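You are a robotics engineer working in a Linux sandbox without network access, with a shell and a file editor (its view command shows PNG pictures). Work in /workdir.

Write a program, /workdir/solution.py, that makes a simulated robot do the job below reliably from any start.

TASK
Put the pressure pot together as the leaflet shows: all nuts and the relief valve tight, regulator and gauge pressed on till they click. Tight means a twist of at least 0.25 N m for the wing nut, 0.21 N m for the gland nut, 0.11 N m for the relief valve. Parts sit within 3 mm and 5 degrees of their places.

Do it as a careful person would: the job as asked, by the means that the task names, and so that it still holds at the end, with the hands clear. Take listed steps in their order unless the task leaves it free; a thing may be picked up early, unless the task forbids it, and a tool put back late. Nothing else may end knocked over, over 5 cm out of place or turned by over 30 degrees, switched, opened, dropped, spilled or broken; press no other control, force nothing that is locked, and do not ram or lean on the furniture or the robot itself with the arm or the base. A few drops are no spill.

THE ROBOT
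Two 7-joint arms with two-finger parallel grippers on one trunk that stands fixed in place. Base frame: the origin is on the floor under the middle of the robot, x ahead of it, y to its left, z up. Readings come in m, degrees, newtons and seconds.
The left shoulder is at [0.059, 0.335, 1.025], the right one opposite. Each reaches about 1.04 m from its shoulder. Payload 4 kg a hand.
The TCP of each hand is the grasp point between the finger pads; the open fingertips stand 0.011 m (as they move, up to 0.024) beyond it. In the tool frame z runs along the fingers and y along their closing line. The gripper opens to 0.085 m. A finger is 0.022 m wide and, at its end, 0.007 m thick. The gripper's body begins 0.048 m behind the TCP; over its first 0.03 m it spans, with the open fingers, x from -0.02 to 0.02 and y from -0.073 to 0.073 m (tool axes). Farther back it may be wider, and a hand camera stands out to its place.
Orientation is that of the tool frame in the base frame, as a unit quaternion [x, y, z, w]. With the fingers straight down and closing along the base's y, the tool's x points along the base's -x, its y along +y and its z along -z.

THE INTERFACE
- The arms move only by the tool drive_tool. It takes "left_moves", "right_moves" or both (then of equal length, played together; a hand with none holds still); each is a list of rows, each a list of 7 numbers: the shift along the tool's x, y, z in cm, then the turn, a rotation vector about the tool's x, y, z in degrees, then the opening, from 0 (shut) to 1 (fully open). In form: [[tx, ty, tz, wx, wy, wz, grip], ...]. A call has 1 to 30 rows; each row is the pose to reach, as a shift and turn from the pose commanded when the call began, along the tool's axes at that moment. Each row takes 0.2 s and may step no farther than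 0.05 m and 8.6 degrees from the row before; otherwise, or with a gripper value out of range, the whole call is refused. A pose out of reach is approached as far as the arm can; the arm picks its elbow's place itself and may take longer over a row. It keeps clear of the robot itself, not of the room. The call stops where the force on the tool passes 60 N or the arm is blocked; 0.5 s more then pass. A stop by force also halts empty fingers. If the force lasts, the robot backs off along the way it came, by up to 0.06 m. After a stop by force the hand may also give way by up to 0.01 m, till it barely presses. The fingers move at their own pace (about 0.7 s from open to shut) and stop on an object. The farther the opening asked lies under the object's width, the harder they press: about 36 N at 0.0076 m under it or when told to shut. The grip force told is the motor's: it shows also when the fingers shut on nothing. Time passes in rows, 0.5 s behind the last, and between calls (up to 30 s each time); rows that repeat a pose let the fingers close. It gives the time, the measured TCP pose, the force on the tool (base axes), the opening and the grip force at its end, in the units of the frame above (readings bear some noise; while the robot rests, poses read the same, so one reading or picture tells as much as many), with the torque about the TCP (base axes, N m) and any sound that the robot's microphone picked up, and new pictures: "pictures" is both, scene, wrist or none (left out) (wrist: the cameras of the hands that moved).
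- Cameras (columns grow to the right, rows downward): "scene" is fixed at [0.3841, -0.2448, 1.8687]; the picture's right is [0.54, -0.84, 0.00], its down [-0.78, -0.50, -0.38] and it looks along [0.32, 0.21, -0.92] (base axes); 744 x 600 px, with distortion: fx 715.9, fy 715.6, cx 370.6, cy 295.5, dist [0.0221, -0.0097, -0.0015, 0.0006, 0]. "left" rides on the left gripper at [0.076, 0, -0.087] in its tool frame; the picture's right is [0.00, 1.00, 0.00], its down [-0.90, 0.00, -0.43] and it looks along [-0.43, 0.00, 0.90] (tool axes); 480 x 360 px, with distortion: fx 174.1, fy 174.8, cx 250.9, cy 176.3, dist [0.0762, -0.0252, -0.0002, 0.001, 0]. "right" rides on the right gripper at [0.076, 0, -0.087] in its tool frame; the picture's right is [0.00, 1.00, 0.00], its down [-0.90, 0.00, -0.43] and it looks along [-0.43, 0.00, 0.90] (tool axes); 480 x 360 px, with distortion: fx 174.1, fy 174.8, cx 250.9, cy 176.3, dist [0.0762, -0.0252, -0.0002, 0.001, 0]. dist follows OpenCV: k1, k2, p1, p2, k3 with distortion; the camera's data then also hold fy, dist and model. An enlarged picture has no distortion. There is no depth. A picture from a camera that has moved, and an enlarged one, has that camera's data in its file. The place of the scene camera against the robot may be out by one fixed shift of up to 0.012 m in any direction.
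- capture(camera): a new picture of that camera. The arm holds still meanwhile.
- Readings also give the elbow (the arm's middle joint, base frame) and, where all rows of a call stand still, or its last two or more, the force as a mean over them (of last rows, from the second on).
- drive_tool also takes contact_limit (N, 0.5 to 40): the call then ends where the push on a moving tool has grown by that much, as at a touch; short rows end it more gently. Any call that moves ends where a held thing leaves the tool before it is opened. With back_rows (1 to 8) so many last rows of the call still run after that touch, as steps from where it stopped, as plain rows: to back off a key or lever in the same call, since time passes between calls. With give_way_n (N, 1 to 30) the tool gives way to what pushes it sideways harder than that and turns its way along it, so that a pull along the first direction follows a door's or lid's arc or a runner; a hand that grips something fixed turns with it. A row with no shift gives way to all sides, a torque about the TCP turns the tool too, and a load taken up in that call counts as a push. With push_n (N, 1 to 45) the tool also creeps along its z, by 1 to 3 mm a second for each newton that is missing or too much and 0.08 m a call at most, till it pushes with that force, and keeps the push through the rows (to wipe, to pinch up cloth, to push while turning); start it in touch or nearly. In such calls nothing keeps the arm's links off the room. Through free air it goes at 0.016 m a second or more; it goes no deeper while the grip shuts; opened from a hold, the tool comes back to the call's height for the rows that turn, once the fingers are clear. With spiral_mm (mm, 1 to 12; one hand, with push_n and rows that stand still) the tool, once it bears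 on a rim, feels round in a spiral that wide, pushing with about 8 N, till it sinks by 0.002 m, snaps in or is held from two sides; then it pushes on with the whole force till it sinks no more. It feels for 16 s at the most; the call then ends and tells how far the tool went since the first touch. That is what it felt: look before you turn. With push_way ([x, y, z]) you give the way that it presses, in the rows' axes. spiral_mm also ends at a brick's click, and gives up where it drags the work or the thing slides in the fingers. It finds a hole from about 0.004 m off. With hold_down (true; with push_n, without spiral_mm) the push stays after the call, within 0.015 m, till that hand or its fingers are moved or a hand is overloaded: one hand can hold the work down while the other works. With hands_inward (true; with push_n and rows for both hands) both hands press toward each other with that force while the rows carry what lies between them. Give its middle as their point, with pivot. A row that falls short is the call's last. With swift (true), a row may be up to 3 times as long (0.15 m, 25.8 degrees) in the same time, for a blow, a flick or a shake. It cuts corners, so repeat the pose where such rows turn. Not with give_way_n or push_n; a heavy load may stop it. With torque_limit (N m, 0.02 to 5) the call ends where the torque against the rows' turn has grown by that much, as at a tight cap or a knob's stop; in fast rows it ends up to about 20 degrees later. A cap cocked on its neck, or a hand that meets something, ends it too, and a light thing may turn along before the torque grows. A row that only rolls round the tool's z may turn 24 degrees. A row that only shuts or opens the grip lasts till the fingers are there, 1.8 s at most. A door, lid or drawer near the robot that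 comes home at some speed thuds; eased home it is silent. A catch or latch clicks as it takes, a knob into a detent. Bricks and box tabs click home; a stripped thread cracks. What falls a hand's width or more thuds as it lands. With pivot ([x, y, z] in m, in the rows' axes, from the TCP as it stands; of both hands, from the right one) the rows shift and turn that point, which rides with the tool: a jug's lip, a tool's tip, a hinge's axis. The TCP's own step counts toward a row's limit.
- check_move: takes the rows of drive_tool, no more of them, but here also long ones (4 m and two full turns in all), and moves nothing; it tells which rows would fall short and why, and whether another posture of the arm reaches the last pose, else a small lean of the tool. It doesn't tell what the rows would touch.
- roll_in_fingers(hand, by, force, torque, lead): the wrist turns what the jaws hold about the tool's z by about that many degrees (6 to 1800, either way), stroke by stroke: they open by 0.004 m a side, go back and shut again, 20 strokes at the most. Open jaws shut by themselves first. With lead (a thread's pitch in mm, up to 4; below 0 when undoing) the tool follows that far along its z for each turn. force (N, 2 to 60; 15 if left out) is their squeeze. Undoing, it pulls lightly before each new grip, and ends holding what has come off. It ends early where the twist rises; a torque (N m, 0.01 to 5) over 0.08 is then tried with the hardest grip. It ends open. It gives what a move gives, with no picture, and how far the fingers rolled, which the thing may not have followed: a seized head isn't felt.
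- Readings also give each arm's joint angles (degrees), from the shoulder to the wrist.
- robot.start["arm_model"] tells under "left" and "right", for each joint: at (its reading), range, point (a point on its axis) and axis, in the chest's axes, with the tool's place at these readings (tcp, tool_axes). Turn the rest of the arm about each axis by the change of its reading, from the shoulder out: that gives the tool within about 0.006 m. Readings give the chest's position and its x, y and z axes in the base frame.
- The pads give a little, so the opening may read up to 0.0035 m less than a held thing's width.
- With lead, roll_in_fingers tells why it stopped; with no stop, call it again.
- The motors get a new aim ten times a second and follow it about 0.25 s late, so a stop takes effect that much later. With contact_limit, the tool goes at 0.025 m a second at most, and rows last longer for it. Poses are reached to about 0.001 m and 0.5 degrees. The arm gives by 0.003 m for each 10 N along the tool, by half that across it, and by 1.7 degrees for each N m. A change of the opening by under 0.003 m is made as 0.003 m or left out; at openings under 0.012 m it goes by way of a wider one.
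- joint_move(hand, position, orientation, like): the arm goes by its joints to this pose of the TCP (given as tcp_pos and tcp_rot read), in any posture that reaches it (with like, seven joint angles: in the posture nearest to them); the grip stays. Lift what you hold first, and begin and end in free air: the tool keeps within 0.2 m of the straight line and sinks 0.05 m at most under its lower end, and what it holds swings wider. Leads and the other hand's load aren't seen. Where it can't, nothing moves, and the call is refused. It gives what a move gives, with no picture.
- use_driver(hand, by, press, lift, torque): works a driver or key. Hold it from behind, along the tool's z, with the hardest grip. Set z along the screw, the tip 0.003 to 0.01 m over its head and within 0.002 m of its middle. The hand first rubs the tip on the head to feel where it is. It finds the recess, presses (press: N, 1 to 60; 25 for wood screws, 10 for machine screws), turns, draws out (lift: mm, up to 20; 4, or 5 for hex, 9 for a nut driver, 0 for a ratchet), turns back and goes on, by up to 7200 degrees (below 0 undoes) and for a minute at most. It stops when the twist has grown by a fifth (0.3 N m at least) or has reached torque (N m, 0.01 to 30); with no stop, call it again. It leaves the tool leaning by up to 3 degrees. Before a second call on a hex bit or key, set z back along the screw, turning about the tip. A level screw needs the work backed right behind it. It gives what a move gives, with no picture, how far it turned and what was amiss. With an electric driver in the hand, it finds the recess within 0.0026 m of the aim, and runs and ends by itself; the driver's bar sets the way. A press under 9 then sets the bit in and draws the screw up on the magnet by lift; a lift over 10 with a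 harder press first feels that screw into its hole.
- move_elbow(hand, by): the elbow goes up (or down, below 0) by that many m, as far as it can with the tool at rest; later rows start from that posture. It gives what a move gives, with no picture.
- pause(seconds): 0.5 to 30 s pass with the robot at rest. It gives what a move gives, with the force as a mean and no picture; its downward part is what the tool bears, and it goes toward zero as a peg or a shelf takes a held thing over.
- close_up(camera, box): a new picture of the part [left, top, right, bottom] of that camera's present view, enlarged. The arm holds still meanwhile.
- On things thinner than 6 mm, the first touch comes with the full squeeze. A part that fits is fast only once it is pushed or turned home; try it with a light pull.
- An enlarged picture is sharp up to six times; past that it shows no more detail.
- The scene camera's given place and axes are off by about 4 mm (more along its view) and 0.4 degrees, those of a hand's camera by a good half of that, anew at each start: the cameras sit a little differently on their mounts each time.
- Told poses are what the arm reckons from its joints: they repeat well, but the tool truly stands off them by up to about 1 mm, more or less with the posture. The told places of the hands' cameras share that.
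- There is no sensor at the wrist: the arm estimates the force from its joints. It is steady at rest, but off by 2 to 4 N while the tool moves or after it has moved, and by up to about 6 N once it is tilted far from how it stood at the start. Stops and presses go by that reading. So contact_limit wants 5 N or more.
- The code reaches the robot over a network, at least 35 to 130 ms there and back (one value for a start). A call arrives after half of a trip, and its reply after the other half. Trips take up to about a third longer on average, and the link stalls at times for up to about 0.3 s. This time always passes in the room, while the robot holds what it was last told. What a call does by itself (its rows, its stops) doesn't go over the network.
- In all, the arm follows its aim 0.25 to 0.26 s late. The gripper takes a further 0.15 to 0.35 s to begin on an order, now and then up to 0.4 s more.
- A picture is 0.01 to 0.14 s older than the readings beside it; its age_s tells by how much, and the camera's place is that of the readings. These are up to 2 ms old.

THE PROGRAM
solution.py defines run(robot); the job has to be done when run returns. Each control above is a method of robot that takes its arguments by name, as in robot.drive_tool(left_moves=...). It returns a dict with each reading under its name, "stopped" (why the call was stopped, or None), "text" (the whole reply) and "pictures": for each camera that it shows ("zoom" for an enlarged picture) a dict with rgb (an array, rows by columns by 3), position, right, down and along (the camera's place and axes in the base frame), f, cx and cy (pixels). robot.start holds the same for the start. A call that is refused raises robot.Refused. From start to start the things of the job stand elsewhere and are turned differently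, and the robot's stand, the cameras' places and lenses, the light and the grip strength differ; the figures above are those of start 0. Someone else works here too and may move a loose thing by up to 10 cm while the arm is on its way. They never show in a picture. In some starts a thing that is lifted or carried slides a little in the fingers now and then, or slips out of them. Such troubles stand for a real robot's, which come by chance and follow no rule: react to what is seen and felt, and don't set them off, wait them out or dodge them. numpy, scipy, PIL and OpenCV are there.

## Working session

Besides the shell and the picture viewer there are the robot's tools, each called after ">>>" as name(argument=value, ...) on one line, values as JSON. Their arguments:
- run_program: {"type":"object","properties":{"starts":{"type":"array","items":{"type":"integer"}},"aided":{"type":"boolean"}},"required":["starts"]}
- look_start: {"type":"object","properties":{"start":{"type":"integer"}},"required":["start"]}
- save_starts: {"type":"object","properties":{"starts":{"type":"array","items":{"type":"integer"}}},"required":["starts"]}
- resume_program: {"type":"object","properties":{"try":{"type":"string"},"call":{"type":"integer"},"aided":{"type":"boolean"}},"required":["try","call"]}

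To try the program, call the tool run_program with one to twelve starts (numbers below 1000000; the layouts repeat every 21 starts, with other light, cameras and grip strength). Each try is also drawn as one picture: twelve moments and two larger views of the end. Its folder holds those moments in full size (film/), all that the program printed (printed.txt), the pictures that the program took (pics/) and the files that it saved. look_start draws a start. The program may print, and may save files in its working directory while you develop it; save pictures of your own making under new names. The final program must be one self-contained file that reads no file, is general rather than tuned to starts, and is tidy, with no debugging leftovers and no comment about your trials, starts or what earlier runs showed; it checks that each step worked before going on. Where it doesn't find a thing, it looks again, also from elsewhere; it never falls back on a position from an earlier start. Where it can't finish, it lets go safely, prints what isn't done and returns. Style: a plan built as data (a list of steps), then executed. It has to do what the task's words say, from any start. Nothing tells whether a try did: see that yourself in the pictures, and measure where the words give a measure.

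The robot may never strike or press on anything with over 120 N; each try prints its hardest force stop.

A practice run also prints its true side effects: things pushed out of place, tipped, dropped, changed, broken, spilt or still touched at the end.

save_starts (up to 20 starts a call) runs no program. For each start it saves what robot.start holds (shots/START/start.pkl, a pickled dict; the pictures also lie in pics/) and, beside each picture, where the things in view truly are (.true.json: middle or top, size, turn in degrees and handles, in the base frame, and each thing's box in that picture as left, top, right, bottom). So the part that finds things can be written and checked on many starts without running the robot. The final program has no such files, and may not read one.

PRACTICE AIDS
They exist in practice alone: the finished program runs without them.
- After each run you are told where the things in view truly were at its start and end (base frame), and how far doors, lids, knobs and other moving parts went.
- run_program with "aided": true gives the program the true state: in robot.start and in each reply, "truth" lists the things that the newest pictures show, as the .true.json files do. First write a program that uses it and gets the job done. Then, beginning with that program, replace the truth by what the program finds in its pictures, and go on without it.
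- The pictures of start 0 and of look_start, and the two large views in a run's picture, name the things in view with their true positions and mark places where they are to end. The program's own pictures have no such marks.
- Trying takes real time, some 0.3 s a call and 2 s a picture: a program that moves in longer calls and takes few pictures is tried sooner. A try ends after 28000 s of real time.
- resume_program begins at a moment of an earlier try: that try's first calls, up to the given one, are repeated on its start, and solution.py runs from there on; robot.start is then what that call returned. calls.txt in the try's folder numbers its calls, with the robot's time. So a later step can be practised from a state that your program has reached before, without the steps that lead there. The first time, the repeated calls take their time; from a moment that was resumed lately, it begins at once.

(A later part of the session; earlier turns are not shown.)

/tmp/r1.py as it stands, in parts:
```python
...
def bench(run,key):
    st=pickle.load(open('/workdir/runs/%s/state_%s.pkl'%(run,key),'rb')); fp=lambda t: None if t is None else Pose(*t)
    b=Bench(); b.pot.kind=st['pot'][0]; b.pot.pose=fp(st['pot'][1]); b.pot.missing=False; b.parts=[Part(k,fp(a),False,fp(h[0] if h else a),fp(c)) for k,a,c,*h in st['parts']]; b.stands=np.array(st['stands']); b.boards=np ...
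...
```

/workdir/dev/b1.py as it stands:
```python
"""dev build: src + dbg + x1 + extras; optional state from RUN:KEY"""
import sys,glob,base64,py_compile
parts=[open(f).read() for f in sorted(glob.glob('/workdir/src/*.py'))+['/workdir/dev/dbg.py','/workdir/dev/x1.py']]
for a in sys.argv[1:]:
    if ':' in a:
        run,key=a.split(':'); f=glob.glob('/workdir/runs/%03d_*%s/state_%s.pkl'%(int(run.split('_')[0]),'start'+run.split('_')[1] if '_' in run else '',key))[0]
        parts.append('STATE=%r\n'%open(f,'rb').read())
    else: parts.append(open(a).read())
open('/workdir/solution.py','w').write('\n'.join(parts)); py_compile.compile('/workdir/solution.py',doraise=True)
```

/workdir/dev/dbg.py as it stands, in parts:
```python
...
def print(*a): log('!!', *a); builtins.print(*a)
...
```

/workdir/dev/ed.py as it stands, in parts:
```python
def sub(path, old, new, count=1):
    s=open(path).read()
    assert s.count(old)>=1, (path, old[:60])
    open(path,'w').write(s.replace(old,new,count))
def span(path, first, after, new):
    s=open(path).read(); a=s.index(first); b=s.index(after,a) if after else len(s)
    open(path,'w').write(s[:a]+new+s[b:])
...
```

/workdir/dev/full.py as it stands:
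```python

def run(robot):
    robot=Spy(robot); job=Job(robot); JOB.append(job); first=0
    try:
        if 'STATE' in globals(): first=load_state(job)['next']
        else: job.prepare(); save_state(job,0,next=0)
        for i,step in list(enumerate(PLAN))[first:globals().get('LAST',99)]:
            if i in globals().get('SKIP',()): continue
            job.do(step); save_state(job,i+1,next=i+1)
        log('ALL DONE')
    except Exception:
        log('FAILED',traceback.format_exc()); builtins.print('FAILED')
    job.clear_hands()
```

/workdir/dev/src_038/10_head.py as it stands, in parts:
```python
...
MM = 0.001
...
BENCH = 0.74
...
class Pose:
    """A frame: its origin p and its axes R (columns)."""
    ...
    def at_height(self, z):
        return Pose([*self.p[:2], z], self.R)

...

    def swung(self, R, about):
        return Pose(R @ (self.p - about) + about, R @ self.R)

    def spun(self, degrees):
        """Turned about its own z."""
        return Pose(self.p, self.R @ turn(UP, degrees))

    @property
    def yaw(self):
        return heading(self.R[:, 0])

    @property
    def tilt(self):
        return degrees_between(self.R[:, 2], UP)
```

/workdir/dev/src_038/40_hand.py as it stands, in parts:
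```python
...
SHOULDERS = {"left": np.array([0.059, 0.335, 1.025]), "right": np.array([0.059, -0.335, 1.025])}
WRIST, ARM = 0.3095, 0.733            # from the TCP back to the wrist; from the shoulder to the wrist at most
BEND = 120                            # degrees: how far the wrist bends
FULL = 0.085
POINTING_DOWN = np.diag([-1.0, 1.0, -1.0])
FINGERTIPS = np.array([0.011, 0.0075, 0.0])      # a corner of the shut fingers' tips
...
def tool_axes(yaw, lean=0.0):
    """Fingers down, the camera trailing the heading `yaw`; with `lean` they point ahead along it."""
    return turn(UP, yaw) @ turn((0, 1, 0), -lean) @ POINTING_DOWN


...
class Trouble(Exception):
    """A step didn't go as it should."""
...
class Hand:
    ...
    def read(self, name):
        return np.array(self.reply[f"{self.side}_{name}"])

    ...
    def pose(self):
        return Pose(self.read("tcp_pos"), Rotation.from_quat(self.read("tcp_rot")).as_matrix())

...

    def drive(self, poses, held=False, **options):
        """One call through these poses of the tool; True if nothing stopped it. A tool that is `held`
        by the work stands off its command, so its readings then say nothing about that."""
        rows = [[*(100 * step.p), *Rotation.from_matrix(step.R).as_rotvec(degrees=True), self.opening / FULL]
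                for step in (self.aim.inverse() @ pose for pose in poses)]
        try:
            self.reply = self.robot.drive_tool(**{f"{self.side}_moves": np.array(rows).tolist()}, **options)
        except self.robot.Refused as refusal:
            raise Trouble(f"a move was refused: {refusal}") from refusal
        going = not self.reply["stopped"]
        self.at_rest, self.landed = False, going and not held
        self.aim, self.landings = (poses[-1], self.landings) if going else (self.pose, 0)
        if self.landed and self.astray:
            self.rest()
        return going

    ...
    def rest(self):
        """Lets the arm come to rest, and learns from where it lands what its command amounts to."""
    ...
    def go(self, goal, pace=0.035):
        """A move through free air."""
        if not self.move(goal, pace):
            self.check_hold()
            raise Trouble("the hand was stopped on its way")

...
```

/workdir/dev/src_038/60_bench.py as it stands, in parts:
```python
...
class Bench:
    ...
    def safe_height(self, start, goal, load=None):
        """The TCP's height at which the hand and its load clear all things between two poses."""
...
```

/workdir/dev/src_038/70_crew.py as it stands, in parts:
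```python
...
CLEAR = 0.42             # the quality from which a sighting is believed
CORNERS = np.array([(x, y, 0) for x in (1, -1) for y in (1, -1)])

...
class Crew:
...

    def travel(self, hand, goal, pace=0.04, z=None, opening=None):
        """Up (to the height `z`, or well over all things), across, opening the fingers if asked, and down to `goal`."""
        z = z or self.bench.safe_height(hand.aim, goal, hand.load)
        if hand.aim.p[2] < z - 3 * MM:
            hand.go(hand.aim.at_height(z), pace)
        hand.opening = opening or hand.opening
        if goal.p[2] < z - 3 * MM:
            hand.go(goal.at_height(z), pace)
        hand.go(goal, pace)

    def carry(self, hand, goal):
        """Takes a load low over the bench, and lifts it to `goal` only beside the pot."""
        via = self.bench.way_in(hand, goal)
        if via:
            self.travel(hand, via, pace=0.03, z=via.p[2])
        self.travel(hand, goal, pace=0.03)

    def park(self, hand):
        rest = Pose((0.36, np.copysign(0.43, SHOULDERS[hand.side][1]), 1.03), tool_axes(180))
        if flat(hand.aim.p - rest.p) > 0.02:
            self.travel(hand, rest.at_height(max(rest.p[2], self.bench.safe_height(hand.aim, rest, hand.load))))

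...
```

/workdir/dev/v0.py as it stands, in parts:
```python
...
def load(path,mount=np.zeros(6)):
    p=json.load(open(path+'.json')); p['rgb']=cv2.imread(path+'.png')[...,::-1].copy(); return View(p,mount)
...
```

```bash
cd /workdir; python3 -c "
import pickle,glob
import numpy as np
for n in list(range(0,21))+[146,154]:
    s=pickle.load(open(f'shots/{n}/start.pkl','rb'))
    print(n, np.round(s['left_tcp_pos'],2), s['left_joint angles'], np.round(s['right_tcp_pos'],2), s['right_joint angles'], s.get('chest position'))
print(s['arm_model'])
"; cat dev/dbg.py | head -80; cat dev/x1.py | head -60
```

```text
0 [0.49 0.22 1.04] [-12.2, 24.2, -39.0, 82.7, 15.3, 78.4, 152.6] [ 0.43 -0.17  1.11] [-11.8, 16.9, -48.2, 80.4, 12.5, 88.2, 144.5] [-0.0001, -0.0, 1.0247]
1 [0.42 0.18 1.07] [-15.9, 18.5, -52.5, 88.1, 14.8, 80.6, 142.4] [ 0.48 -0.26  1.08] [-33.2, 30.6, -72.5, 80.5, 29.1, 89.4, 143.0] [0.0, -0.0001, 1.0249]
2 [0.49 0.22 1.03] [-16.8, 27.0, -47.8, 83.3, 20.1, 78.6, 148.2] [ 0.44 -0.15  1.05] [-4.0, 20.3, -42.2, 86.6, 13.7, 78.4, 140.9] [0.0001, -0.0002, 1.0248]
3 [0.43 0.17 1.08] [-20.2, 21.7, -62.1, 86.1, 19.2, 83.6, 137.6] [ 0.41 -0.2   1.12] [-20.1, 14.0, -52.2, 81.8, 11.0, 89.4, 148.6] [0.0001, 0.0, 1.0249]
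4 [0.41 0.21 1.12] [-20.8, 11.5, -48.7, 84.4, 8.7, 87.9, 152.4] [ 0.5  -0.2   1.04] [-12.2, 28.3, -46.4, 78.7, 20.3, 81.5, 146.4] [-0.0, 0.0001, 1.0248]
5 [0.43 0.16 1.09] [-8.4, 19.0, -47.0, 82.1, 13.8, 84.8, 141.8] [ 0.42 -0.2   1.14] [-14.4, 12.8, -44.7, 79.4, 9.0, 91.3, 150.6] [0.0001, 0.0001, 1.0247]
6 [0.49 0.24 1.07] [-3.2, 18.8, -21.1, 81.4, 6.8, 81.0, 162.0] [ 0.41 -0.2   1.1 ] [-31.8, 20.8, -72.9, 85.8, 20.0, 88.0, 139.3] [0.0002, -0.0001, 1.025]
7 [0.41 0.22 1.12] [-37.6, 25.6, -86.0, 84.0, 25.7, 93.6, 133.8] [ 0.44 -0.14  1.1 ] [5.2, 18.3, -31.5, 76.9, 9.4, 87.3, 144.1] [0.0001, -0.0001, 1.0247]
8 [0.49 0.24 1.07] [-6.4, 19.3, -25.7, 81.0, 8.3, 81.5, 160.6] [ 0.4  -0.22  1.09] [-39.5, 27.5, -88.0, 88.9, 27.6, 89.9, 131.8] [0.0001, -0.0, 1.0249]
9 [0.41 0.2  1.11] [-11.0, 11.6, -38.4, 85.3, 7.1, 85.7, 152.7] [ 0.42 -0.18  1.08] [-17.5, 17.3, -53.3, 86.2, 13.9, 83.4, 143.9] [0.0, -0.0, 1.0246]
10 [0.42 0.19 1.14] [-3.5, 11.3, -30.7, 79.0, 5.7, 91.3, 153.4] [ 0.43 -0.17  1.11] [-8.6, 16.7, -44.6, 79.4, 11.6, 88.4, 144.9] [0.0, -0.0, 1.0249]
11 [0.51 0.18 1.03] [-11.0, 31.7, -50.0, 77.7, 24.0, 81.5, 141.8] [ 0.42 -0.19  1.1 ] [-21.2, 18.1, -58.8, 84.1, 15.5, 86.3, 142.6] [0.0001, 0.0001, 1.0248]
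12 [0.44 0.13 1.1 ] [3.6, 18.9, -34.5, 76.9, 10.6, 87.4, 143.0] [ 0.41 -0.21  1.12] [-33.4, 21.4, -76.3, 82.7, 20.8, 91.8, 138.8] [-0.0001, -0.0, 1.0248]
13 [0.52 0.17 1.03] [-6.9, 31.3, -45.4, 75.8, 21.9, 81.8, 142.7] [ 0.43 -0.15  1.1 ] [1.8, 16.5, -32.5, 80.1, 8.8, 85.8, 146.3] [0.0001, -0.0, 1.0247]
14 [0.48 0.25 1.05] [-20.7, 23.3, -47.1, 83.4, 17.1, 80.7, 153.3] [ 0.43 -0.17  1.07] [-12.2, 18.1, -48.7, 86.1, 13.6, 82.0, 143.0] [0.0, 0.0001, 1.0248]
15 [0.43 0.17 1.1 ] [-4.8, 15.7, -38.1, 82.4, 9.7, 85.3, 146.8] [ 0.51 -0.18  1.05] [-9.3, 29.9, -46.4, 75.9, 21.3, 83.0, 144.3] [0.0, -0.0001, 1.0248]
16 [0.48 0.24 1.04] [-15.8, 22.4, -39.6, 85.2, 14.4, 77.7, 155.4] [ 0.43 -0.15  1.13] [0.5, 17.3, -36.4, 74.3, 10.2, 91.5, 144.9] [0.0, 0.0, 1.0248]
17 [0.4  0.22 1.11] [-39.1, 26.2, -87.0, 86.3, 26.2, 92.0, 133.3] [ 0.48 -0.25  1.03] [-30.3, 33.2, -69.3, 85.9, 30.9, 82.3, 140.0] [-0.0001, -0.0, 1.0247]
18 [0.42 0.19 1.1 ] [-6.9, 13.5, -37.0, 84.8, 8.2, 84.4, 149.9] [ 0.44 -0.15  1.06] [-0.3, 18.7, -36.3, 85.7, 11.1, 79.1, 143.3] [-0.0002, -0.0, 1.0249]
19 [0.48 0.25 1.08] [-25.5, 24.8, -56.1, 79.6, 20.4, 86.1, 150.5] [ 0.44 -0.15  1.06] [-3.3, 20.0, -41.6, 85.0, 13.3, 80.0, 141.1] [-0.0001, 0.0, 1.0247]
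20 [0.44 0.14 1.06] [3.6, 18.5, -32.1, 83.8, 9.9, 80.5, 144.0] [ 0.41 -0.2   1.11] [-26.8, 16.9, -62.9, 83.4, 15.0, 88.6, 144.5] [0.0002, 0.0, 1.0247]
146 [0.48 0.26 1.05] [139.9, -45.7, 83.1, 87.7, 45.6, 96.4, 126.7] [ 0.42 -0.19  1.12] [-15.6, 14.7, -48.7, 81.5, 10.9, 88.6, 147.5] [-0.0001, 0.0001, 1.0247]
154 [0.41 0.21 1.12] [2.6, 9.1, -20.2, 84.4, 3.1, 87.2, 157.3] [ 0.44 -0.12  1.07] [2.9, 21.1, -37.2, 80.3, 12.6, 82.9, 140.4] [0.0, 0.0001, 1.0248]
{'left': {'at': [2.6, 9.06, -20.16, 84.37, 3.11, 87.16, 157.32], 'range': [[-175.0, 175.0], [-126.0, 126.0], [-175.0, 175.0], [2.0, 145.0], [-175.0, 175.0], [-117.0, 117.0], [-175.0, 175.0]], 'point': [[0.06, 0.33, -0.1284], [0.0602, 0.3354, 0.0], [0.0936, 0.3402, 0.2078], [0.1243, 0.3328, 0.4159], [0.3139, 0.2467, 0.4057], [0.4114, 0.2057, 0.4004], [0.4113, 0.2056, 0.233]], 'axis': [[0.0, 0.0, -1.0], [0.0454, 0.999, 0.0], [0.1573, -0.0072, 0.9875], [0.3826, 0.9223, -0.0542], [0.9215, -0.3852, -0.0502], [0.3857, 0.9226, 0.0], [-0.0006, 0.0003, -1.0]], 'slides': [False, False, False, False, False, False, False], 'tcp': [0.4112, 0.2056, 0.0909], 'tool_axes': [[-1.0, 0.0, 0.0006], [0.0, 1.0, 0.0003], [-0.0006, 0.0003, -1.0]]}, 'right': {'at': [2.9, 21.11, -37.22, 80.28, 12.59, 82.88, 140.41], 'range': [[-175.0, 175.0], [-126.0, 126.0], [-175.0, 175.0], [2.0, 145.0], [-175.0, 175.0], [-117.0, 117.0], [-175.0, 175.0]], 'point': [[0.06, -0.33, -0.1284], [0.0603, -0.3354, 0.0], [0.1363, -0.3379, 0.1963], [0.2081, -0.3292, 0.3939], [0.363, -0.1918, 0.3692], [0.4436, -0.1244, 0.356], [0.4432, -0.1242, 0.1885]], 'axis': [[0.0, 0.0, 1.0], [-0.0505, 0.9987, 0.0], [-0.3597, -0.0182, -0.9329], [-0.6038, 0.7668, 0.2178], [-0.7619, -0.6355, 0.1251], [-0.6404, 0.768, 0.0016], [0.0018, -0.0005, 1.0]], 'slides': [False, False, False, False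, False, False, False], 'tcp': [0.4429, -0.1241, 0.0465], 'tool_axes': [[-1.0, -0.004, 0.0018], [-0.004, 1.0, 0.0005], [-0.0018, 0.0005, -1.0]]}}

# ---- development logging
import pickle, time, builtins, traceback
np.set_printoptions(suppress=True, precision=4, linewidth=220)
LOG = open('log.txt', 'w')
def log(*a): builtins.print(*a, file=LOG, flush=True)
def print(*a): log('!!', *a); builtins.print(*a)
def ps(p): return '(%.1f %.1f %.1f) yaw %.1f tilt %.1f' % (*(p.p*1000), p.yaw, p.tilt)
SPY = [None]
class Spy:
    def __init__(s, robot):
        s.r = robot; s.start = robot.start; s.Refused = robot.Refused; s.n = 0; s.limit = 1e9; s.truth = {}; s.note(robot.start); SPY[0] = s; s.fresh = {}
        if 'left' not in (robot.start.get('pictures') or {}) or 'right' not in robot.start['pictures']:
            s.start = dict(s.pause(seconds=0.5)); s.start['pictures'] = {c: s.capture(camera=c)['pictures'][c] for c in ('left', 'right', 'scene')}
    def note(s, r):
        seen = {}
        for t in r.get('truth', []) or []: seen.setdefault(t['name'], []).append(t)
        if r.get('pictures'): s.fresh = seen
        s.truth.update(seen)
    def __getattr__(s, name):
        def f(**k):
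            if s.n > s.limit and name == 'close_up': raise TimeoutError('too many calls')
            r = getattr(s.r, name)(**k); s.n += 1; s.note(r); s.last = list(r['pictures'].values())[0] if r.get('pictures') else None
            h = k.get('hand') or ('left' if 'left_moves' in k else 'right' if 'right_moves' in k else None)
            if h:
                R = Rotation.from_quat(r[h+'_tcp_rot']).as_matrix(); sw, yw = swing_and_twist(R)
                opts = ' '.join('%s=%.3g' % (a[:3], b) for a, b in k.items() if not a.endswith('_moves') and a != 'hand' and b)
                extra = ' | '.join(l for l in r['text'].split('\n') if not l.startswith(('t:', 'left_', 'right_', 'chest', 'right joints allow', 'left joints allow')))
                extra = re.sub(r'stopped in row (\d+) \(\w+ hand\): the (force|torque) (on the tool changed|grew).*?(\||$)', r'STOP-\2 row \1 ', extra)
                log('  #%d t%.0f %s %s %s' % (s.n, r['t'], h[0], name if name != 'drive_tool' else 'n%d' % len(k[h+'_moves']), opts), '(%.1f %.1f %.1f)' % tuple(np.array(r[h+'_tcp_pos'])*1000), 'yaw%.1f ln%.1f' % (yw, np.degrees(np.linalg.norm(sw))),
                    'F %.0f %.0f %.0f' % tuple(r[h+'_contact_force']), 'Mz %.2f' % r[h+'_moment'][2], 'gap%.1f/%.0f' % (r[h+'_finger_gap']*1000, r[h+'_grasp_force']), 'q%.0f,%.0f' % tuple(np.array(r[h+'_joint angles'])[[3,6]]), extra)
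            return r
        return f
TN={'pot':'pressure pot','closed pot':'pressure pot','liner':'pot liner','gasket':'lid gasket','lid':'pot lid','tube':'pick-up tube','washer':'clamp washer','wing nut':'wing nut','gland nut':'gland nut','valve':'relief valve','regulator':'air regulator','gauge':'air gauge'}
def tpose(name, t):
    p=np.array(t['centre']); p[2]=t['foot_top_z'][0]; yaw=t['yaw']+90
    if name=='regulator': p-=toward(yaw+90)*0.0065
    return Pose.upright(p,yaw)
def versus(name, pose):
    ts = SPY[0].fresh.get(TN.get(name), [])
    if not ts: return ''
    t = min(ts, key=lambda t: flat(np.array(t['centre']) - pose.p)); q = tpose(name, t)
    return 'TRUE%+.1f%+.1f%+.1f y%+.0f t%.0f' % (*((q.p - pose.p) * 1000), wrap(q.yaw - pose.yaw, SHAPES[name].period) * (SHAPES[name].marks is not None), t['tilt'])
_fit = fit; NFIT = [0]; QUIET = [0]
def fit(views, shape, pose, *a, **k):
    r = _fit(views, shape, pose, *a, **k)
    if QUIET[0]: return r
    name = [n for n, s in (*SHAPES.items(), *FALLEN.items()) if s is shape]; name = name[0] if name else '?'
    import sys; who = sys._getframe(1).f_code.co_name
    if who == 'check_pot' and name == '?': return r
    if who == 'pot_follows':
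        L = sys._getframe(1).f_locals
        if 'seen' not in L or (abs(wrap(L['before'].yaw - L['seen'].pose.yaw)) < 1.5 and r.quality > 0.5): return r
        log('  follows q%.2f/%.2f turn %.1f' % (L['seen'].quality, r.quality, wrap(L['before'].yaw - L['seen'].pose.yaw)), 'd%+.1f%+.1f' % tuple((L['seen'].pose.p - L['before'].p)[:2] * 1000), versus(name, L['seen'].pose))
        return r
    if who == '<genexpr>': TRIES.append((views, shape, pose, r)); return r
    NFIT[0] += 1; show(views, shape, pose, r, who, name); return r
TRIES = []
def flush(who):
    if TRIES:
        views, shape, pose, r = max(TRIES, key=lambda t: t[3].quality); pose = TRIES[0][2]
        log('  tries', ' '.join('%.2f' % t[3].quality for t in TRIES)); NFIT[0] += 1; TRIES.clear()
        show(views, shape, pose, r, who, [n for n, s in SHAPES.items() if s is shape][0])
def show(views, shape, pose, r, who, name):
    log('  fit%d %s %s' % (NFIT[0], who, name), ps(r.pose), 'q%.2f' % r.quality, 'd%+.1f%+.1f%+.1f' % tuple((r.pose.p - pose.p) * 1000), versus(name, r.pose))
    for i, view in enumerate(views[-1:]):
        im = np.ascontiguousarray(view.rgb[..., ::-1]); e = seen_edges(view, shape, r.pose)
        for u in view.project(r.pose(e[:, :3])): cv2.circle(im, tuple(int(round(c * 16)) for c in np.clip(u, -999, 9999)), 8, (255, 0, 255), -1, cv2.LINE_AA, 4)
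        cv2.putText(im, '%d %s %s q%.2f' % (NFIT[0], who, name, r.quality), (4, 16), 0, 0.5, (0, 255, 255), 1)
        cv2.imwrite('fit%03d_%d.jpg' % (NFIT[0], i), im, [cv2.IMWRITE_JPEG_QUALITY, 88])
_scan = scan
def scan(*a, **k):
    r = _scan(*a, **k)
    if not QUIET[0]: log('  scan %.2f' % r[0][0])
    return r
_cand = Crew.candidates
def candidates(*a):
    QUIET[0] = 1
    try: return _cand(*a)
    finally: QUIET[0] = 0

def tp(p): return None if p is None else (p.p.tolist(),p.R.tolist())
def fp(t): return None if t is None else Pose(*t)
def save_state(job,key,**extra):
    b=job.bench
    st=dict(pot=(b.pot.kind,tp(b.pot.pose)),parts=[(p.kind,tp(p.pose),tp(p.seat),tp(p.home)) for p in b.parts],stands=b.stands.tolist(),boards=b.boards.tolist(),
            hands=[((h.mount.tolist(),tp(h.camera)),h.opening,tp(h.aim),h.landings,h.load and (b.parts.index(h.load.part),tp(h.load.pose),h.load.gap,h.load.quality)) for h in job.hands.values()],extra=extra)
    pickle.dump(st,open('state_%s.pkl'%key,'wb'),2); log('=== state',key,'after call',SPY[0].n)
def load_state(job):
    st=pickle.loads(STATE); b=job.bench; b.pot.kind=st['pot'][0]; b.pot.pose=fp(st['pot'][1]); b.pot.missing=False; b.parts=[Part(k,fp(a),False,fp(h[0] if h else a),fp(c)) for k,a,c,*h in st['parts']]; b.stands=np.array(st['stands']); b.boards=np.array(st.get('boards',b.boards))
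    for h,(m,o,a,l,ld) in zip(job.hands.values(),st['hands']): h.mount,h.camera,h.opening,h.aim,h.landings,h.load=*((np.array(m[0]),fp(m[1])) if len(m)==2 else (np.array(m),CAMERA)),o,fp(a),l,ld and Load(b.parts[ld[0]],fp(ld[1]),ld[2],ld[-1])
    return st['extra']
def tlog(*names):
    for n in names: log('   TRUE',n,[(t['centre'],t['yaw'],t['tilt'],t['foot_top_z']) for t in SPY[0].truth.get(TN[n],[])])
```

```bash
cd /workdir; ls runs/038_start146 runs/039_start146; cat runs/039_start146/log.txt | head -50; cat /tmp/x.py; sed -n 1,60p runs/038_start146/calls.txt | cut -c1-200
```

```text
runs/038_start146:
calls.txt
film
film.png
fit001_0.jpg
fit002_0.jpg
fit003_0.jpg
fit004_0.jpg
fit005_0.jpg
fit006_0.jpg
fit007_0.jpg
fit008_0.jpg
fit009_0.jpg
fit010_0.jpg
fit011_0.jpg
fit012_0.jpg
fit013_0.jpg
fit014_0.jpg
fit015_0.jpg
fit016_0.jpg
fit017_0.jpg
fit018_0.jpg
fit019_0.jpg
fit020_0.jpg
fit021_0.jpg
fit022_0.jpg
fit023_0.jpg
fit024_0.jpg
fit025_0.jpg
fit026_0.jpg
fit027_0.jpg
fit028_0.jpg
fit029_0.jpg
fit030_0.jpg
fit031_0.jpg
fit032_0.jpg
fit033_0.jpg
fit034_0.jpg
fit035_0.jpg
fit036_0.jpg
fit037_0.jpg
fit038_0.jpg
fit039_0.jpg
fit040_0.jpg
fit041_0.jpg
fit042_0.jpg
fit043_0.jpg
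fit044_0.jpg
fit045_0.jpg
fit046_0.jpg
fit047_0.jpg
fit048_0.jpg
fit049_0.jpg
fit050_0.jpg
fit051_0.jpg
fit052_0.jpg
fit053_0.jpg
fit054_0.jpg
fit055_0.jpg
fit056_0.jpg
fit057_0.jpg
fit058_0.jpg
fit059_0.jpg
fit060_0.jpg
fit061_0.jpg
fit062_0.jpg
fit063_0.jpg
fit064_0.jpg
fit065_0.jpg
fit066_0.jpg
fit067_0.jpg
fit068_0.jpg
fit069_0.jpg
fit070_0.jpg
fit071_0.jpg
fit072_0.jpg
fit073_0.jpg
fit074_0.jpg
fit075_0.jpg
fit076_0.jpg
fit077_0.jpg
fit078_0.jpg
fit079_0.jpg
fit080_0.jpg
fit081_0.jpg
fit082_0.jpg
fit083_0.jpg
fit084_0.jpg
fit085_0.jpg
fit086_0.jpg
fit087_0.jpg
fit088_0.jpg
fit089_0.jpg
fit090_0.jpg
fit091_0.jpg
fit092_0.jpg
fit093_0.jpg
fit094_0.jpg
fit095_0.jpg
fit096_0.jpg
fit097_0.jpg
fit098_0.jpg
fit099_0.jpg
fit100_0.jpg
fit101_0.jpg
fit102_0.jpg
fit103_0.jpg
fit104_0.jpg
fit105_0.jpg
fit106_0.jpg
fit107_0.jpg
fit108_0.jpg
fit109_0.jpg
log.txt
looks.pkl
pics
printed.txt
solution.py
state_0.pkl
state_1.pkl
state_2.pkl

runs/039_start146:
calls.txt
film
film.png
log.txt
looks.pkl
pics
printed.txt
solution.py
  #5 t91 l n2  (376.0 395.7 1023.6) yaw177.6 ln0.1 F -1 -1 0 Mz -0.13 gap85.3/0 q108,13 
  #6 t93 l n6  (426.3 292.9 1004.2) yaw169.7 ln0.3 F -1 -1 1 Mz -0.30 gap85.3/0 q104,-8 
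  #7 t95 l n6  (476.7 190.2 984.7) yaw161.9 ln0.1 F -0 -0 -0 Mz -0.16 gap85.3/0 q94,-21 
  #8 t97 l n6  (526.8 88.3 966.0) yaw154.3 ln0.4 F 0 -1 0 Mz -0.06 gap85.3/0 q77,-27 
  #10 t99 l n5  (541.7 57.3 959.6) yaw151.5 ln0.2 F -0 -1 0 Mz -0.12 gap85.3/0 q72,-39 left hand out of reach, approached as far as the arm can: row 3 (row 3: joint 1 at its end (1 is at the shoulder); short by 0.033 m and 3.0 degrees)
  #12 t101 l move_elbow by=-0.05 (541.4 57.4 959.7) yaw151.5 ln0.2 F 0 -1 0 Mz -0.12 gap85.3/0 q72,-41 left hand out of reach, approached as far as the arm can: row 1
  #13 t102 l move_elbow by=-0.05 (541.5 57.4 960.0) yaw151.5 ln0.2 F 0 -1 0 Mz -0.10 gap85.3/0 q72,-41 left hand out of reach, approached as far as the arm can: row 1
  #14 t103 l move_elbow by=0.1 (541.7 57.5 960.0) yaw151.5 ln0.2 F -1 -1 0 Mz -0.06 gap85.3/0 q72,-39 left hand out of reach, approached as far as the arm can: row 1
  #15 t104 l move_elbow by=0.1 (541.6 57.4 959.9) yaw151.5 ln0.2 F -1 -1 0 Mz -0.07 gap85.3/0 q72,-39 left hand out of reach, approached as far as the arm can: row 1
def run(robot):
    robot=Spy(robot); job=Job(robot); h=job.hands['left']
    def q(): builtins.print(ps(h.pose), h.read('joint angles'), h.read('elbow'), job.hands['right'].read('joint angles'))
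    q()
    goal=Pose((0.575,-0.015,0.946),tool_axes(146))
    for p in h.path(goal,0.04)[1::3]:
        h.move(p); q()
    builtins.print(h.reply['text'][:600])
    for by in (-0.05,-0.05,0.1,0.1):
        h.reply=robot.move_elbow(hand='left',by=by); q(); builtins.print(h.reply['text'][:200])
1 4.8 s drive_tool
2 7.0 s drive_tool
3 8.0 s pause
4 8.1 s close_up
5 10.4 s close_up
6 12.2 s close_up
7 14.1 s close_up
8 16.8 s close_up
9 24.4 s drive_tool
10 26.6 s drive_tool
11 27.7 s pause
12 27.8 s close_up
13 30.6 s close_up
14 33.2 s close_up
15 34.9 s close_up
16 37.4 s close_up
17 42.4 s drive_tool
18 44.9 s drive_tool
19 46.0 s pause
20 46.1 s close_up
21 50.7 s drive_tool
22 51.4 s drive_tool
23 52.5 s pause
24 52.6 s close_up
25 55.4 s drive_tool
26 60.0 s drive_tool
27 61.1 s pause
28 61.9 s drive_tool
29 62.9 s pause
30 63.9 s drive_tool
31 65.9 s drive_tool
32 67.0 s pause
33 67.1 s close_up
34 69.1 s drive_tool
35 70.1 s pause
36 70.2 s close_up
37 73.6 s drive_tool
38 74.7 s pause
39 74.8 s close_up
40 78.2 s drive_tool
41 79.3 s pause
42 79.3 s close_up
43 82.7 s drive_tool
44 83.8 s pause
45 83.9 s close_up
46 85.1 s drive_tool
47 88.7 s drive_tool
48 92.2 s drive_tool
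49 93.3 s pause
50 93.4 s close_up
51 94.4 s drive_tool
52 95.5 s pause
53 95.6 s close_up
54 96.4 s drive_tool
55 97.4 s pause
56 97.5 s close_up
57 98.5 s drive_tool
58 99.6 s pause
59 99.7 s close_up
60 106.3 s drive_tool
```

```bash
cd /workdir; python3 -c "
import pickle,glob
import numpy as np
for n in range(21,40):
    s=pickle.load(open(f'shots/{n}/start.pkl','rb'))
    print(n, s['left_joint angles'][:3], s['right_joint angles'][:3])
"; grep -n "joint [0-9] at its end" runs/0[23]*/log.txt | cut -d: -f1 | uniq -c; grep -n -m1 -B45 "joint 1 at its end" runs/038_start154/log.txt | cut -c1-210
```

```text
21 [-0.1, 9.8, -24.5] [-12.3, 29.5, -48.7]
22 [-13.9, 28.5, -47.4] [-19.0, 30.9, -57.2]
23 [-11.4, 22.0, -35.9] [-7.3, 15.6, -39.2]
24 [137.9, -45.6, 81.1] [-25.7, 32.8, -66.0]
25 [-5.0, 17.2, -20.6] [-14.9, 14.9, -46.4]
26 [-0.6, 9.0, -23.3] [-20.6, 18.7, -59.8]
27 [-13.4, 29.9, -49.1] [-7.7, 18.9, -44.9]
28 [-9.8, 15.5, -21.7] [5.5, 19.6, -32.8]
29 [4.9, 19.6, -31.2] [-32.9, 33.8, -74.4]
30 [8.6, 17.2, -24.4] [-30.8, 22.0, -71.7]
31 [-0.8, 10.4, -25.3] [-22.4, 30.7, -59.9]
32 [-26.8, 35.4, -70.5] [-27.1, 30.2, -65.2]
33 [-20.2, 20.6, -62.1] [-31.3, 27.9, -66.6]
34 [8.7, 15.6, -23.3] [-33.8, 34.2, -76.3]
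35 [-4.2, 11.3, -30.1] [3.8, 17.6, -32.1]
36 [-4.3, 15.4, -38.2] [-0.6, 16.2, -34.8]
37 [3.8, 18.5, -33.6] [-17.8, 15.7, -50.7]
38 [-37.6, 27.2, -85.5] [-16.4, 15.1, -48.9]
39 [-8.0, 18.0, -24.2] [-23.9, 30.0, -62.0]
      4 runs/027_start100/log.txt
      1 runs/028_start108/log.txt
      2 runs/031_start118/log.txt
      3 runs/037_start134/log.txt
     62 runs/038_start146/log.txt
      2 runs/038_start147/log.txt
      1 runs/038_start149/log.txt
      3 runs/038_start153/log.txt
     96 runs/038_start154/log.txt
      1 runs/038_start156/log.txt
      1 runs/039_start146/log.txt
451-  fit89 locate washer (546.7 20.6 849.9) yaw 0.0 tilt 0.0 q0.72 d-0.1-0.1-0.1 TRUE+0.3+0.4+0.1 y+0 t0
452-  #432 t914 l n1  (547.1 33.5 892.5) yaw-89.7 ln50.1 F -2 1 -1 Mz -0.10 gap31.5/0 q97,-46 
453-  scan 0.62
454-  fit90 locate washer (547.0 20.7 850.1) yaw 0.0 tilt 0.0 q0.60 d+0.1+1.6+0.2 TRUE+0.0+0.3-0.1 y+0 t0
455-  fit91 settle washer (546.8 21.1 850.2) yaw 0.0 tilt 0.0 q0.65 d-0.2+0.4+0.1 TRUE+0.2-0.1-0.2 y+0 t0
456-  fit92 settle washer (547.0 20.5 850.0) yaw 0.0 tilt 0.0 q0.60 d+0.2-0.5+0.0 TRUE+0.0+0.5-0.0 y+0 t0
457-  #435 t916 l n1 con=7 (547.9 35.2 877.6) yaw-89.9 ln50.2 F 0 2 -0 Mz -0.27 gap31.5/0 q98,-44 STOP-force row 1 
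458-!! trouble: the fingers met something beside the washer
459-> recover
460-> search
461-  #436 t918 l n2  (546.5 34.4 925.8) yaw-89.7 ln50.1 F -0 -0 -2 Mz -0.11 gap31.5/0 q96,-50 
462-  #438 t923 l n21  (469.8 20.0 1009.6) yaw179.6 ln25.4 F 2 -0 -1 Mz -0.06 gap85.1/0 q98,-47 
463-  cands washer 0.16x (494 67 752) t40;
464-  #441 t929 l n13  (360.5 430.0 1032.0) yaw179.8 ln0.0 F 1 -2 1 Mz -0.05 gap85.1/0 q108,22 
465-  #443 t934 r n13  (498.6 -0.7 1038.6) yaw-179.6 ln25.5 F -1 -1 0 Mz 0.29 gap85.1/0 q87,-63 
466-  cands washer 0.93 (546 20 852) t0; washer 0.91 (546 20 856) t21; washer 0.79x (651 -12 858) t16; washer 0.77x (653 -12 853) t0;
467-> examine washer 
468-  #446 t940 r n14  (359.9 -430.1 1030.5) yaw-179.8 ln0.1 F 1 -0 2 Mz 0.04 gap85.1/0 q107,19 
469-  #447 t943 l n14  (547.6 21.7 925.1) yaw147.4 ln0.2 F 0 -1 2 Mz 0.03 gap85.1/0 q68,17 
470-  #450 t948 l n14  (547.0 19.9 925.8) yaw57.1 ln0.1 F -1 -0 2 Mz -0.12 gap85.1/0 q68,97 
471-  #453 t954 l n21  (546.7 20.0 925.8) yaw-146.2 ln0.3 F 0 -1 1 Mz -0.08 gap85.1/0 q68,-43 
472-  #454 t955 l n5  (546.7 20.2 925.7) yaw-123.1 ln0.3 F -1 -2 2 Mz -0.11 gap85.1/0 q69,-64 
473-  made out washer q0.78 (546.7 20.8 850.0) yaw 25.7 tilt 0.0 TRUE+0.3+0.2-0.0 t0
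474-  fit93 make_out washer (546.7 20.8 850.0) yaw 25.7 tilt 0.0 q0.78 d+0.0+0.0+0.0 TRUE+0.3+0.2-0.0 y-0 t0
475-> pick washer
476-  #457 t990 l n11  (543.2 20.9 925.6) yaw175.7 ln10.0 F -1 0 2 Mz -0.05 gap31.5/0 q82,-8 
477-  scan 0.86
478-  fit94 locate washer (546.4 20.6 849.5) yaw 25.7 tilt 0.0 q0.79 d-0.1-0.2-0.5 TRUE+0.6+0.4+0.5 y-0 t0
479-  #460 t992 l n1  (544.0 21.0 894.5) yaw175.9 ln9.9 F 0 -0 1 Mz 0.09 gap31.5/0 q84,-8 
480-  scan 0.85
481-  fit95 locate washer (546.6 20.7 849.7) yaw 25.7 tilt 0.0 q0.74 d-0.0+0.1+0.1 TRUE+0.4+0.3+0.3 y-0 t0
482-  fit96 settle washer (546.4 20.6 849.3) yaw 25.7 tilt 0.0 q0.76 d-0.2-0.0-0.4 TRUE+0.6+0.4+0.7 y-0 t0
483-  fit97 settle washer (546.7 20.7 850.0) yaw 25.7 tilt 0.0 q0.73 d+0.4+0.0-0.0 TRUE+0.3+0.3+0.0 y-0 t0
484-  #463 t995 l n1 con=7 (544.2 20.2 882.6) yaw175.9 ln9.9 F 0 -0 2 Mz -0.07 gap31.5/0 q85,-7 STOP-force row 1 
485-!! trouble: the fingers met something beside the washer
486-> recover
487-> search
488-  #464 t996 l n1  (543.1 20.9 925.3) yaw175.9 ln10.0 F -0 -2 1 Mz -0.01 gap31.5/0 q82,-9 
489-  #465 t997 l n5  (467.9 20.4 1008.6) yaw179.8 ln25.7 F 0 -1 1 Mz 0.11 gap85.1/0 q99,-29 
490-  cands washer 0.16x (494 70 753) t40; washer 0.14x (490 -79 752) t40; washer 0.00x (655 102 753) t40;
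491-  #468 t1004 l n13  (359.3 430.7 1031.2) yaw-180.0 ln0.3 F -0 -2 0 Mz 0.03 gap85.1/0 q109,-2 
492-  #469 t1007 r n13  (498.0 -1.2 1038.3) yaw-179.8 ln25.7 F -1 -1 0 Mz 0.21 gap85.1/0 q87,-63 
493-  cands washer 0.94 (546 20 852) t0; washer 0.92 (546 20 856) t21; washer 0.81x (653 -12 853) t0; washer 0.77x (650 -12 858) t17;
494-> examine washer 
495-  #472 t1014 r n14  (360.6 -430.1 1030.8) yaw-179.7 ln0.3 F 1 0 0 Mz 0.06 gap85.1/0 q107,19 
496:  #473 t1018 l n14  (532.8 50.2 932.9) yaw149.6 ln0.2 F 0 1 1 Mz 0.00 gap85.1/0 q76,-41 left hand out of reach, approached as far as the arm can: row 13 (row 13: joint 1 at its end (1 is at the shoulder); s
```

View /workdir/start0/pics/000_scene.png

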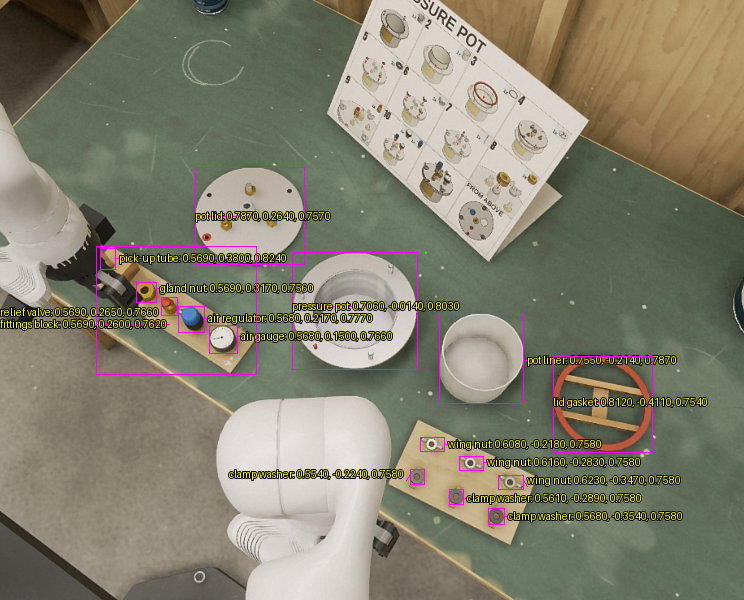

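```bash
cd /workdir; cat dev/ed.py; python3 - <<'EOF'
exec(open('dev/ed.py').read())
sub(H,'''BEND = 120                            # degrees: how far the wrist bends
''','''BEND = 120                            # degrees: how far the wrist bends
EASY_POSTURE = [-40, 20, -20, 95, 5, 70, 20]      # joint angles with the shoulder far from its stops
''')
sub(H,'''    def drive(self, poses, held=False, **options):
''','''    @property
    def wound(self):
        """Whether the empty arm has its shoulder turned the other way round, close to its stop."""
        return self.load is None and abs(self.read("joint angles")[0]) > 100

    def unwind(self, goal):
        """Goes by the joints to a pose in free air, and into an easy posture."""
        try:
            self.reply = self.robot.joint_move(hand=self.side, position=goal.p.tolist(), like=EASY_POSTURE,
                                               orientation=Rotation.from_matrix(goal.R).as_quat().tolist())
        except self.robot.Refused as refusal:
            raise Trouble(f"a move was refused: {refusal}") from refusal
        self.at_rest, self.landed = False, False
        self.rest()
        self.aim, self.landings = self.pose, 1

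    def drive(self, poses, held=False, **options):
''')
span(C,'    def travel(self, hand, goal','    def carry(self','''    def travel(self, hand, goal, pace=0.04, z=None, opening=None):
        """Up (to the height `z`, or well over all things), across, opening the fingers if asked, and down to `goal`."""
        for _ in range(2):
            if hand.wound:
                hand.go(hand.aim.at_height(max(hand.aim.p[2], ALOFT)))
                hand.unwind(PARKED[hand.side].at_height(ALOFT))
            over = z or self.bench.safe_height(hand.aim, goal, hand.load)
            if hand.aim.p[2] < over - 3 * MM:
                hand.go(hand.aim.at_height(over), pace)
            hand.opening = opening or hand.opening
            if goal.p[2] < over - 3 * MM:
                hand.go(goal.at_height(over), pace)
            hand.go(goal, pace)
            if not hand.wound or np.linalg.norm(hand.pose.p - goal.p) < 3 * MM and goal.p[2] > 1:
                return

''')
sub(C,'''        rest = Pose((0.36, np.copysign(0.43, SHOULDERS[hand.side][1]), 1.03), tool_axes(180))
''','''        rest = PARKED[hand.side]
''')
sub(C,'''CORNERS = np.array''','''ALOFT = BENCH + 0.34     # a height at which an arm can swing freely
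PARKED = {side: Pose((0.43, np.copysign(0.5, at[1]), 1.02), tool_axes(180)) for side, at in SHOULDERS.items()}
CORNERS = np.array''')
EOF
sed -i "s/'q%.0f,%.0f' % tuple(np.array(r\[h+'_joint angles'\])\[\[3,6\]\])/'q%.0f,%.0f,%.0f,%.0f' % tuple(np.array(r[h+'_joint angles'])[[0,1,3,6]])/" dev/dbg.py; grep -c "0,1,3,6" dev/dbg.py
cat > /tmp/last.py <<'EOF'
LAST=0
EOF
python3 dev/b1.py /tmp/last.py dev/full.py
```

```text
def sub(path, old, new, count=1):
    s=open(path).read()
    assert s.count(old)>=1, (path, old[:60])
    open(path,'w').write(s.replace(old,new,count))
def span(path, first, after, new):
    s=open(path).read(); a=s.index(first); b=s.index(after,a) if after else len(s)
    open(path,'w').write(s[:a]+new+s[b:])
S='src/20_shapes.py'; V='src/30_vision.py'; H='src/40_hand.py'; P='src/50_plan.py'; B='src/60_bench.py'; C='src/70_crew.py'; J='src/75_job.py'
1
```

>>> run_program(starts=[146,24], aided=true)

```text
start 146: the program crashed; ended at 12 s after 5 calls; force stops 0; side effects: none; picture: runs/041_start146/film.png
truly, at the start (base frame, m): pressure pot middle [0.695, -0.003, 0.803], turned -82.0 degrees; pot liner middle [0.818, -0.215, 0.787], turned -93.0 degrees; lid gasket middle [0.817, -0.414, 0.754], turned -78.0 degrees; pot lid middle [0.762, 0.263, 0.757], turned -79.0 degrees; pick-up tube middle [0.585, 0.429, 0.824], turned -88.0 degrees; clamp washer middle [0.551, -0.207, 0.758], turned -88.0 degrees; clamp washer middle [0.554, -0.272, 0.758], turned -88.0 degrees; clamp washer middle [0.556, -0.337, 0.758], turned -88.0 degrees; wing nut middle [0.606, -0.205, 0.758], turned -88.0 degrees; wing nut middle [0.609, -0.27, 0.758], turned -88.0 degrees; wing nut middle [0.611, -0.335, 0.758], turned -88.0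 degrees; gland nut middle [0.587, 0.366, 0.756], turned -88.0 degrees; relief valve middle [0.589, 0.314, 0.766], turned -88.0 degrees; air regulator middle [0.59, 0.265, 0.777], turned -88.0 degrees; air gauge middle [0.592, 0.199, 0.766], turned -88.0 degrees; fittings block middle [0.589, 0.309, 0.762], turned -88.0 degrees
truly, at the end (base frame, m): pressure pot middle [0.695, -0.003, 0.803], turned -82.0 degrees; pot liner middle [0.818, -0.215, 0.787], turned -93.0 degrees; lid gasket middle [0.817, -0.414, 0.754], turned -78.0 degrees; pot lid middle [0.762, 0.263, 0.757], turned -79.0 degrees; pick-up tube middle [0.585, 0.429, 0.824], turned -88.0 degrees; clamp washer middle [0.551, -0.207, 0.758], turned -88.0 degrees; clamp washer middle [0.554, -0.272, 0.758], turned -88.0 degrees; clamp washer middle [0.556, -0.337, 0.758], turned -88.0 degrees; wing nut middle [0.606, -0.205, 0.758], turned -88.0 degrees; wing nut middle [0.609, -0.27, 0.758], turned -88.0 degrees; wing nut middle [0.611, -0.335, 0.758], turned -88.0 degrees; gland nut middle [0.587, 0.366, 0.756], turned -88.0 degrees; relief valve middle [0.589, 0.314, 0.766], turned -88.0 degrees; air regulator middle [0.59, 0.265, 0.777], turned -88.0 degrees; air gauge middle [0.592, 0.199, 0.766], turned -88.0 degrees; fittings block middle [0.589, 0.309, 0.762], turned -88.0 degrees
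FAILED
Traceback (most recent call last):
  File "solution.py", line 2158, in run
    job.clear_hands()
    ~~~~~~~~~~~~~~~^^
  File "solution.py", line 1600, in clear_hands
    self.park(hand)
    ~~~~~~~~~^^^^^^
  File "solution.py", line 1292, in park
    self.travel(hand, rest.at_height(max(rest.p[2], self.bench.safe_height(hand.aim, rest, hand.load))))
    ~~~~~~~~~~~^^^^^^^^^^^^^^^^^^^^^^^^^^^^^^^^^^^^^^^^^^^^^^^^^^^^^^^^^^^^^^^^^^^^^^^^^^^^^^^^^^^^^^^^^
  File "solution.py", line 1271, in travel
    hand.unwind(PARKED[hand.side].at_height(ALOFT))
    ~~~~~~~~~~~^^^^^^^^^^^^^^^^^^^^^^^^^^^^^^^^^^^^
  File "solution.py", line 677, in unwind
    self.reply = self.robot.joint_move(hand=self.side, position=goal.p.tolist(), like=EASY_POSTURE,
                 ~~~~~~~~~~~~~~~~~~~~~^^^^^^^^^^^^^^^^^^^^^^^^^^^^^^^^^^^^^^^^^^^^^^^^^^^^^^^^^^^^^
  File "solution.py", line 2031, in f
    opts = ' '.join('%s=%.3g' % (a[:3], b) for a, b in k.items() if not a.endswith('_moves') and a != 'hand' and b)
  File "solution.py", line 2031, in <genexpr>
    opts = ' '.join('%s=%.3g' % (a[:3], b) for a, b in k.items() if not a.endswith('_moves') and a != 'hand' and b)
                    ~~~~~~~~~~^~~~~~~~~~~~
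TypeError: must be real number, not list

start 24: the program crashed; ended at 19 s after 7 calls; force stops 0; side effects: none; picture: runs/041_start24/film.png
truly, at the start (base frame, m): pressure pot middle [0.68, 0.002, 0.803], turned -86.0 degrees; pot liner middle [0.784, -0.181, 0.787], turned -91.0 degrees; lid gasket middle [0.773, -0.396, 0.754], turned -89.0 degrees; pot lid middle [0.773, 0.281, 0.757], turned -106.0 degrees; pick-up tube middle [0.587, 0.424, 0.824], turned -93.0 degrees; clamp washer middle [0.581, -0.189, 0.758], turned -85.0 degrees; clamp washer middle [0.587, -0.254, 0.758], turned -85.0 degrees; clamp washer middle [0.592, -0.319, 0.758], turned -85.0 degrees; wing nut middle [0.636, -0.185, 0.758], turned -85.0 degrees; wing nut middle [0.642, -0.249, 0.758], turned -85.0 degrees; wing nut middle [0.647, -0.314, 0.758], turned -85.0 degrees; gland nut middle [0.584, 0.361, 0.756], turned -93.0 degrees; relief valve middle [0.581, 0.309, 0.766], turned -93.0 degrees; air regulator middle [0.579, 0.261, 0.777], turned -93.0 degrees; air gauge middle [0.575, 0.194, 0.766], turned -93.0 degrees; nut board middle [0.615, -0.252, 0.748], turned -85.0 degrees
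truly, at the end (base frame, m): pressure pot middle [0.68, 0.002, 0.803], turned -86.0 degrees; pot liner middle [0.784, -0.181, 0.787], turned -91.0 degrees; lid gasket middle [0.773, -0.396, 0.754], turned -89.0 degrees; pot lid middle [0.773, 0.281, 0.757], turned -106.0 degrees; pick-up tube middle [0.587, 0.424, 0.824], turned -93.0 degrees; clamp washer middle [0.581, -0.189, 0.758], turned -85.0 degrees; clamp washer middle [0.587, -0.254, 0.758], turned -85.0 degrees; clamp washer middle [0.592, -0.319, 0.758], turned -85.0 degrees; wing nut middle [0.636, -0.185, 0.758], turned -85.0 degrees; wing nut middle [0.642, -0.249, 0.758], turned -85.0 degrees; wing nut middle [0.647, -0.314, 0.758], turned -85.0 degrees; gland nut middle [0.584, 0.361, 0.756], turned -93.0 degrees; relief valve middle [0.581, 0.309, 0.766], turned -93.0 degrees; air regulator middle [0.579, 0.261, 0.777], turned -93.0 degrees; air gauge middle [0.575, 0.194, 0.766], turned -93.0 degrees; fittings block middle [0.581, 0.304, 0.762], turned -93.0 degrees
FAILED
Traceback (most recent call last):
  File "solution.py", line 2158, in run
    job.clear_hands()
    ~~~~~~~~~~~~~~~^^
  File "solution.py", line 1600, in clear_hands
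    self.park(hand)
    ~~~~~~~~~^^^^^^
  File "solution.py", line 1292, in park
    self.travel(hand, rest.at_height(max(rest.p[2], self.bench.safe_height(hand.aim, rest, hand.load))))
    ~~~~~~~~~~~^^^^^^^^^^^^^^^^^^^^^^^^^^^^^^^^^^^^^^^^^^^^^^^^^^^^^^^^^^^^^^^^^^^^^^^^^^^^^^^^^^^^^^^^^
  File "solution.py", line 1271, in travel
    hand.unwind(PARKED[hand.side].at_height(ALOFT))
    ~~~~~~~~~~~^^^^^^^^^^^^^^^^^^^^^^^^^^^^^^^^^^^^
  File "solution.py", line 677, in unwind
    self.reply = self.robot.joint_move(hand=self.side, position=goal.p.tolist(), like=EASY_POSTURE,
                 ~~~~~~~~~~~~~~~~~~~~~^^^^^^^^^^^^^^^^^^^^^^^^^^^^^^^^^^^^^^^^^^^^^^^^^^^^^^^^^^^^^
  File "solution.py", line 2031, in f
    opts = ' '.join('%s=%.3g' % (a[:3], b) for a, b in k.items() if not a.endswith('_moves') and a != 'hand' and b)
  File "solution.py", line 2031, in <genexpr>
    opts = ' '.join('%s=%.3g' % (a[:3], b) for a, b in k.items() if not a.endswith('_moves') and a != 'hand' and b)
                    ~~~~~~~~~~^~~~~~~~~~~~
TypeError: must be real number, not list
```

```bash
cd /workdir; python3 - <<'EOF'
exec(open('dev/ed.py').read())
sub('dev/dbg.py',"and a != 'hand' and b)","and a != 'hand' and b and not isinstance(b, list))")
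sub(C,"if not hand.wound or np.linalg.norm(hand.pose.p - goal.p) < 3 * MM and goal.p[2] > 1:","if not hand.wound:")
EOF
python3 dev/b1.py /tmp/last.py dev/full.py
```

```text
(no output)
```

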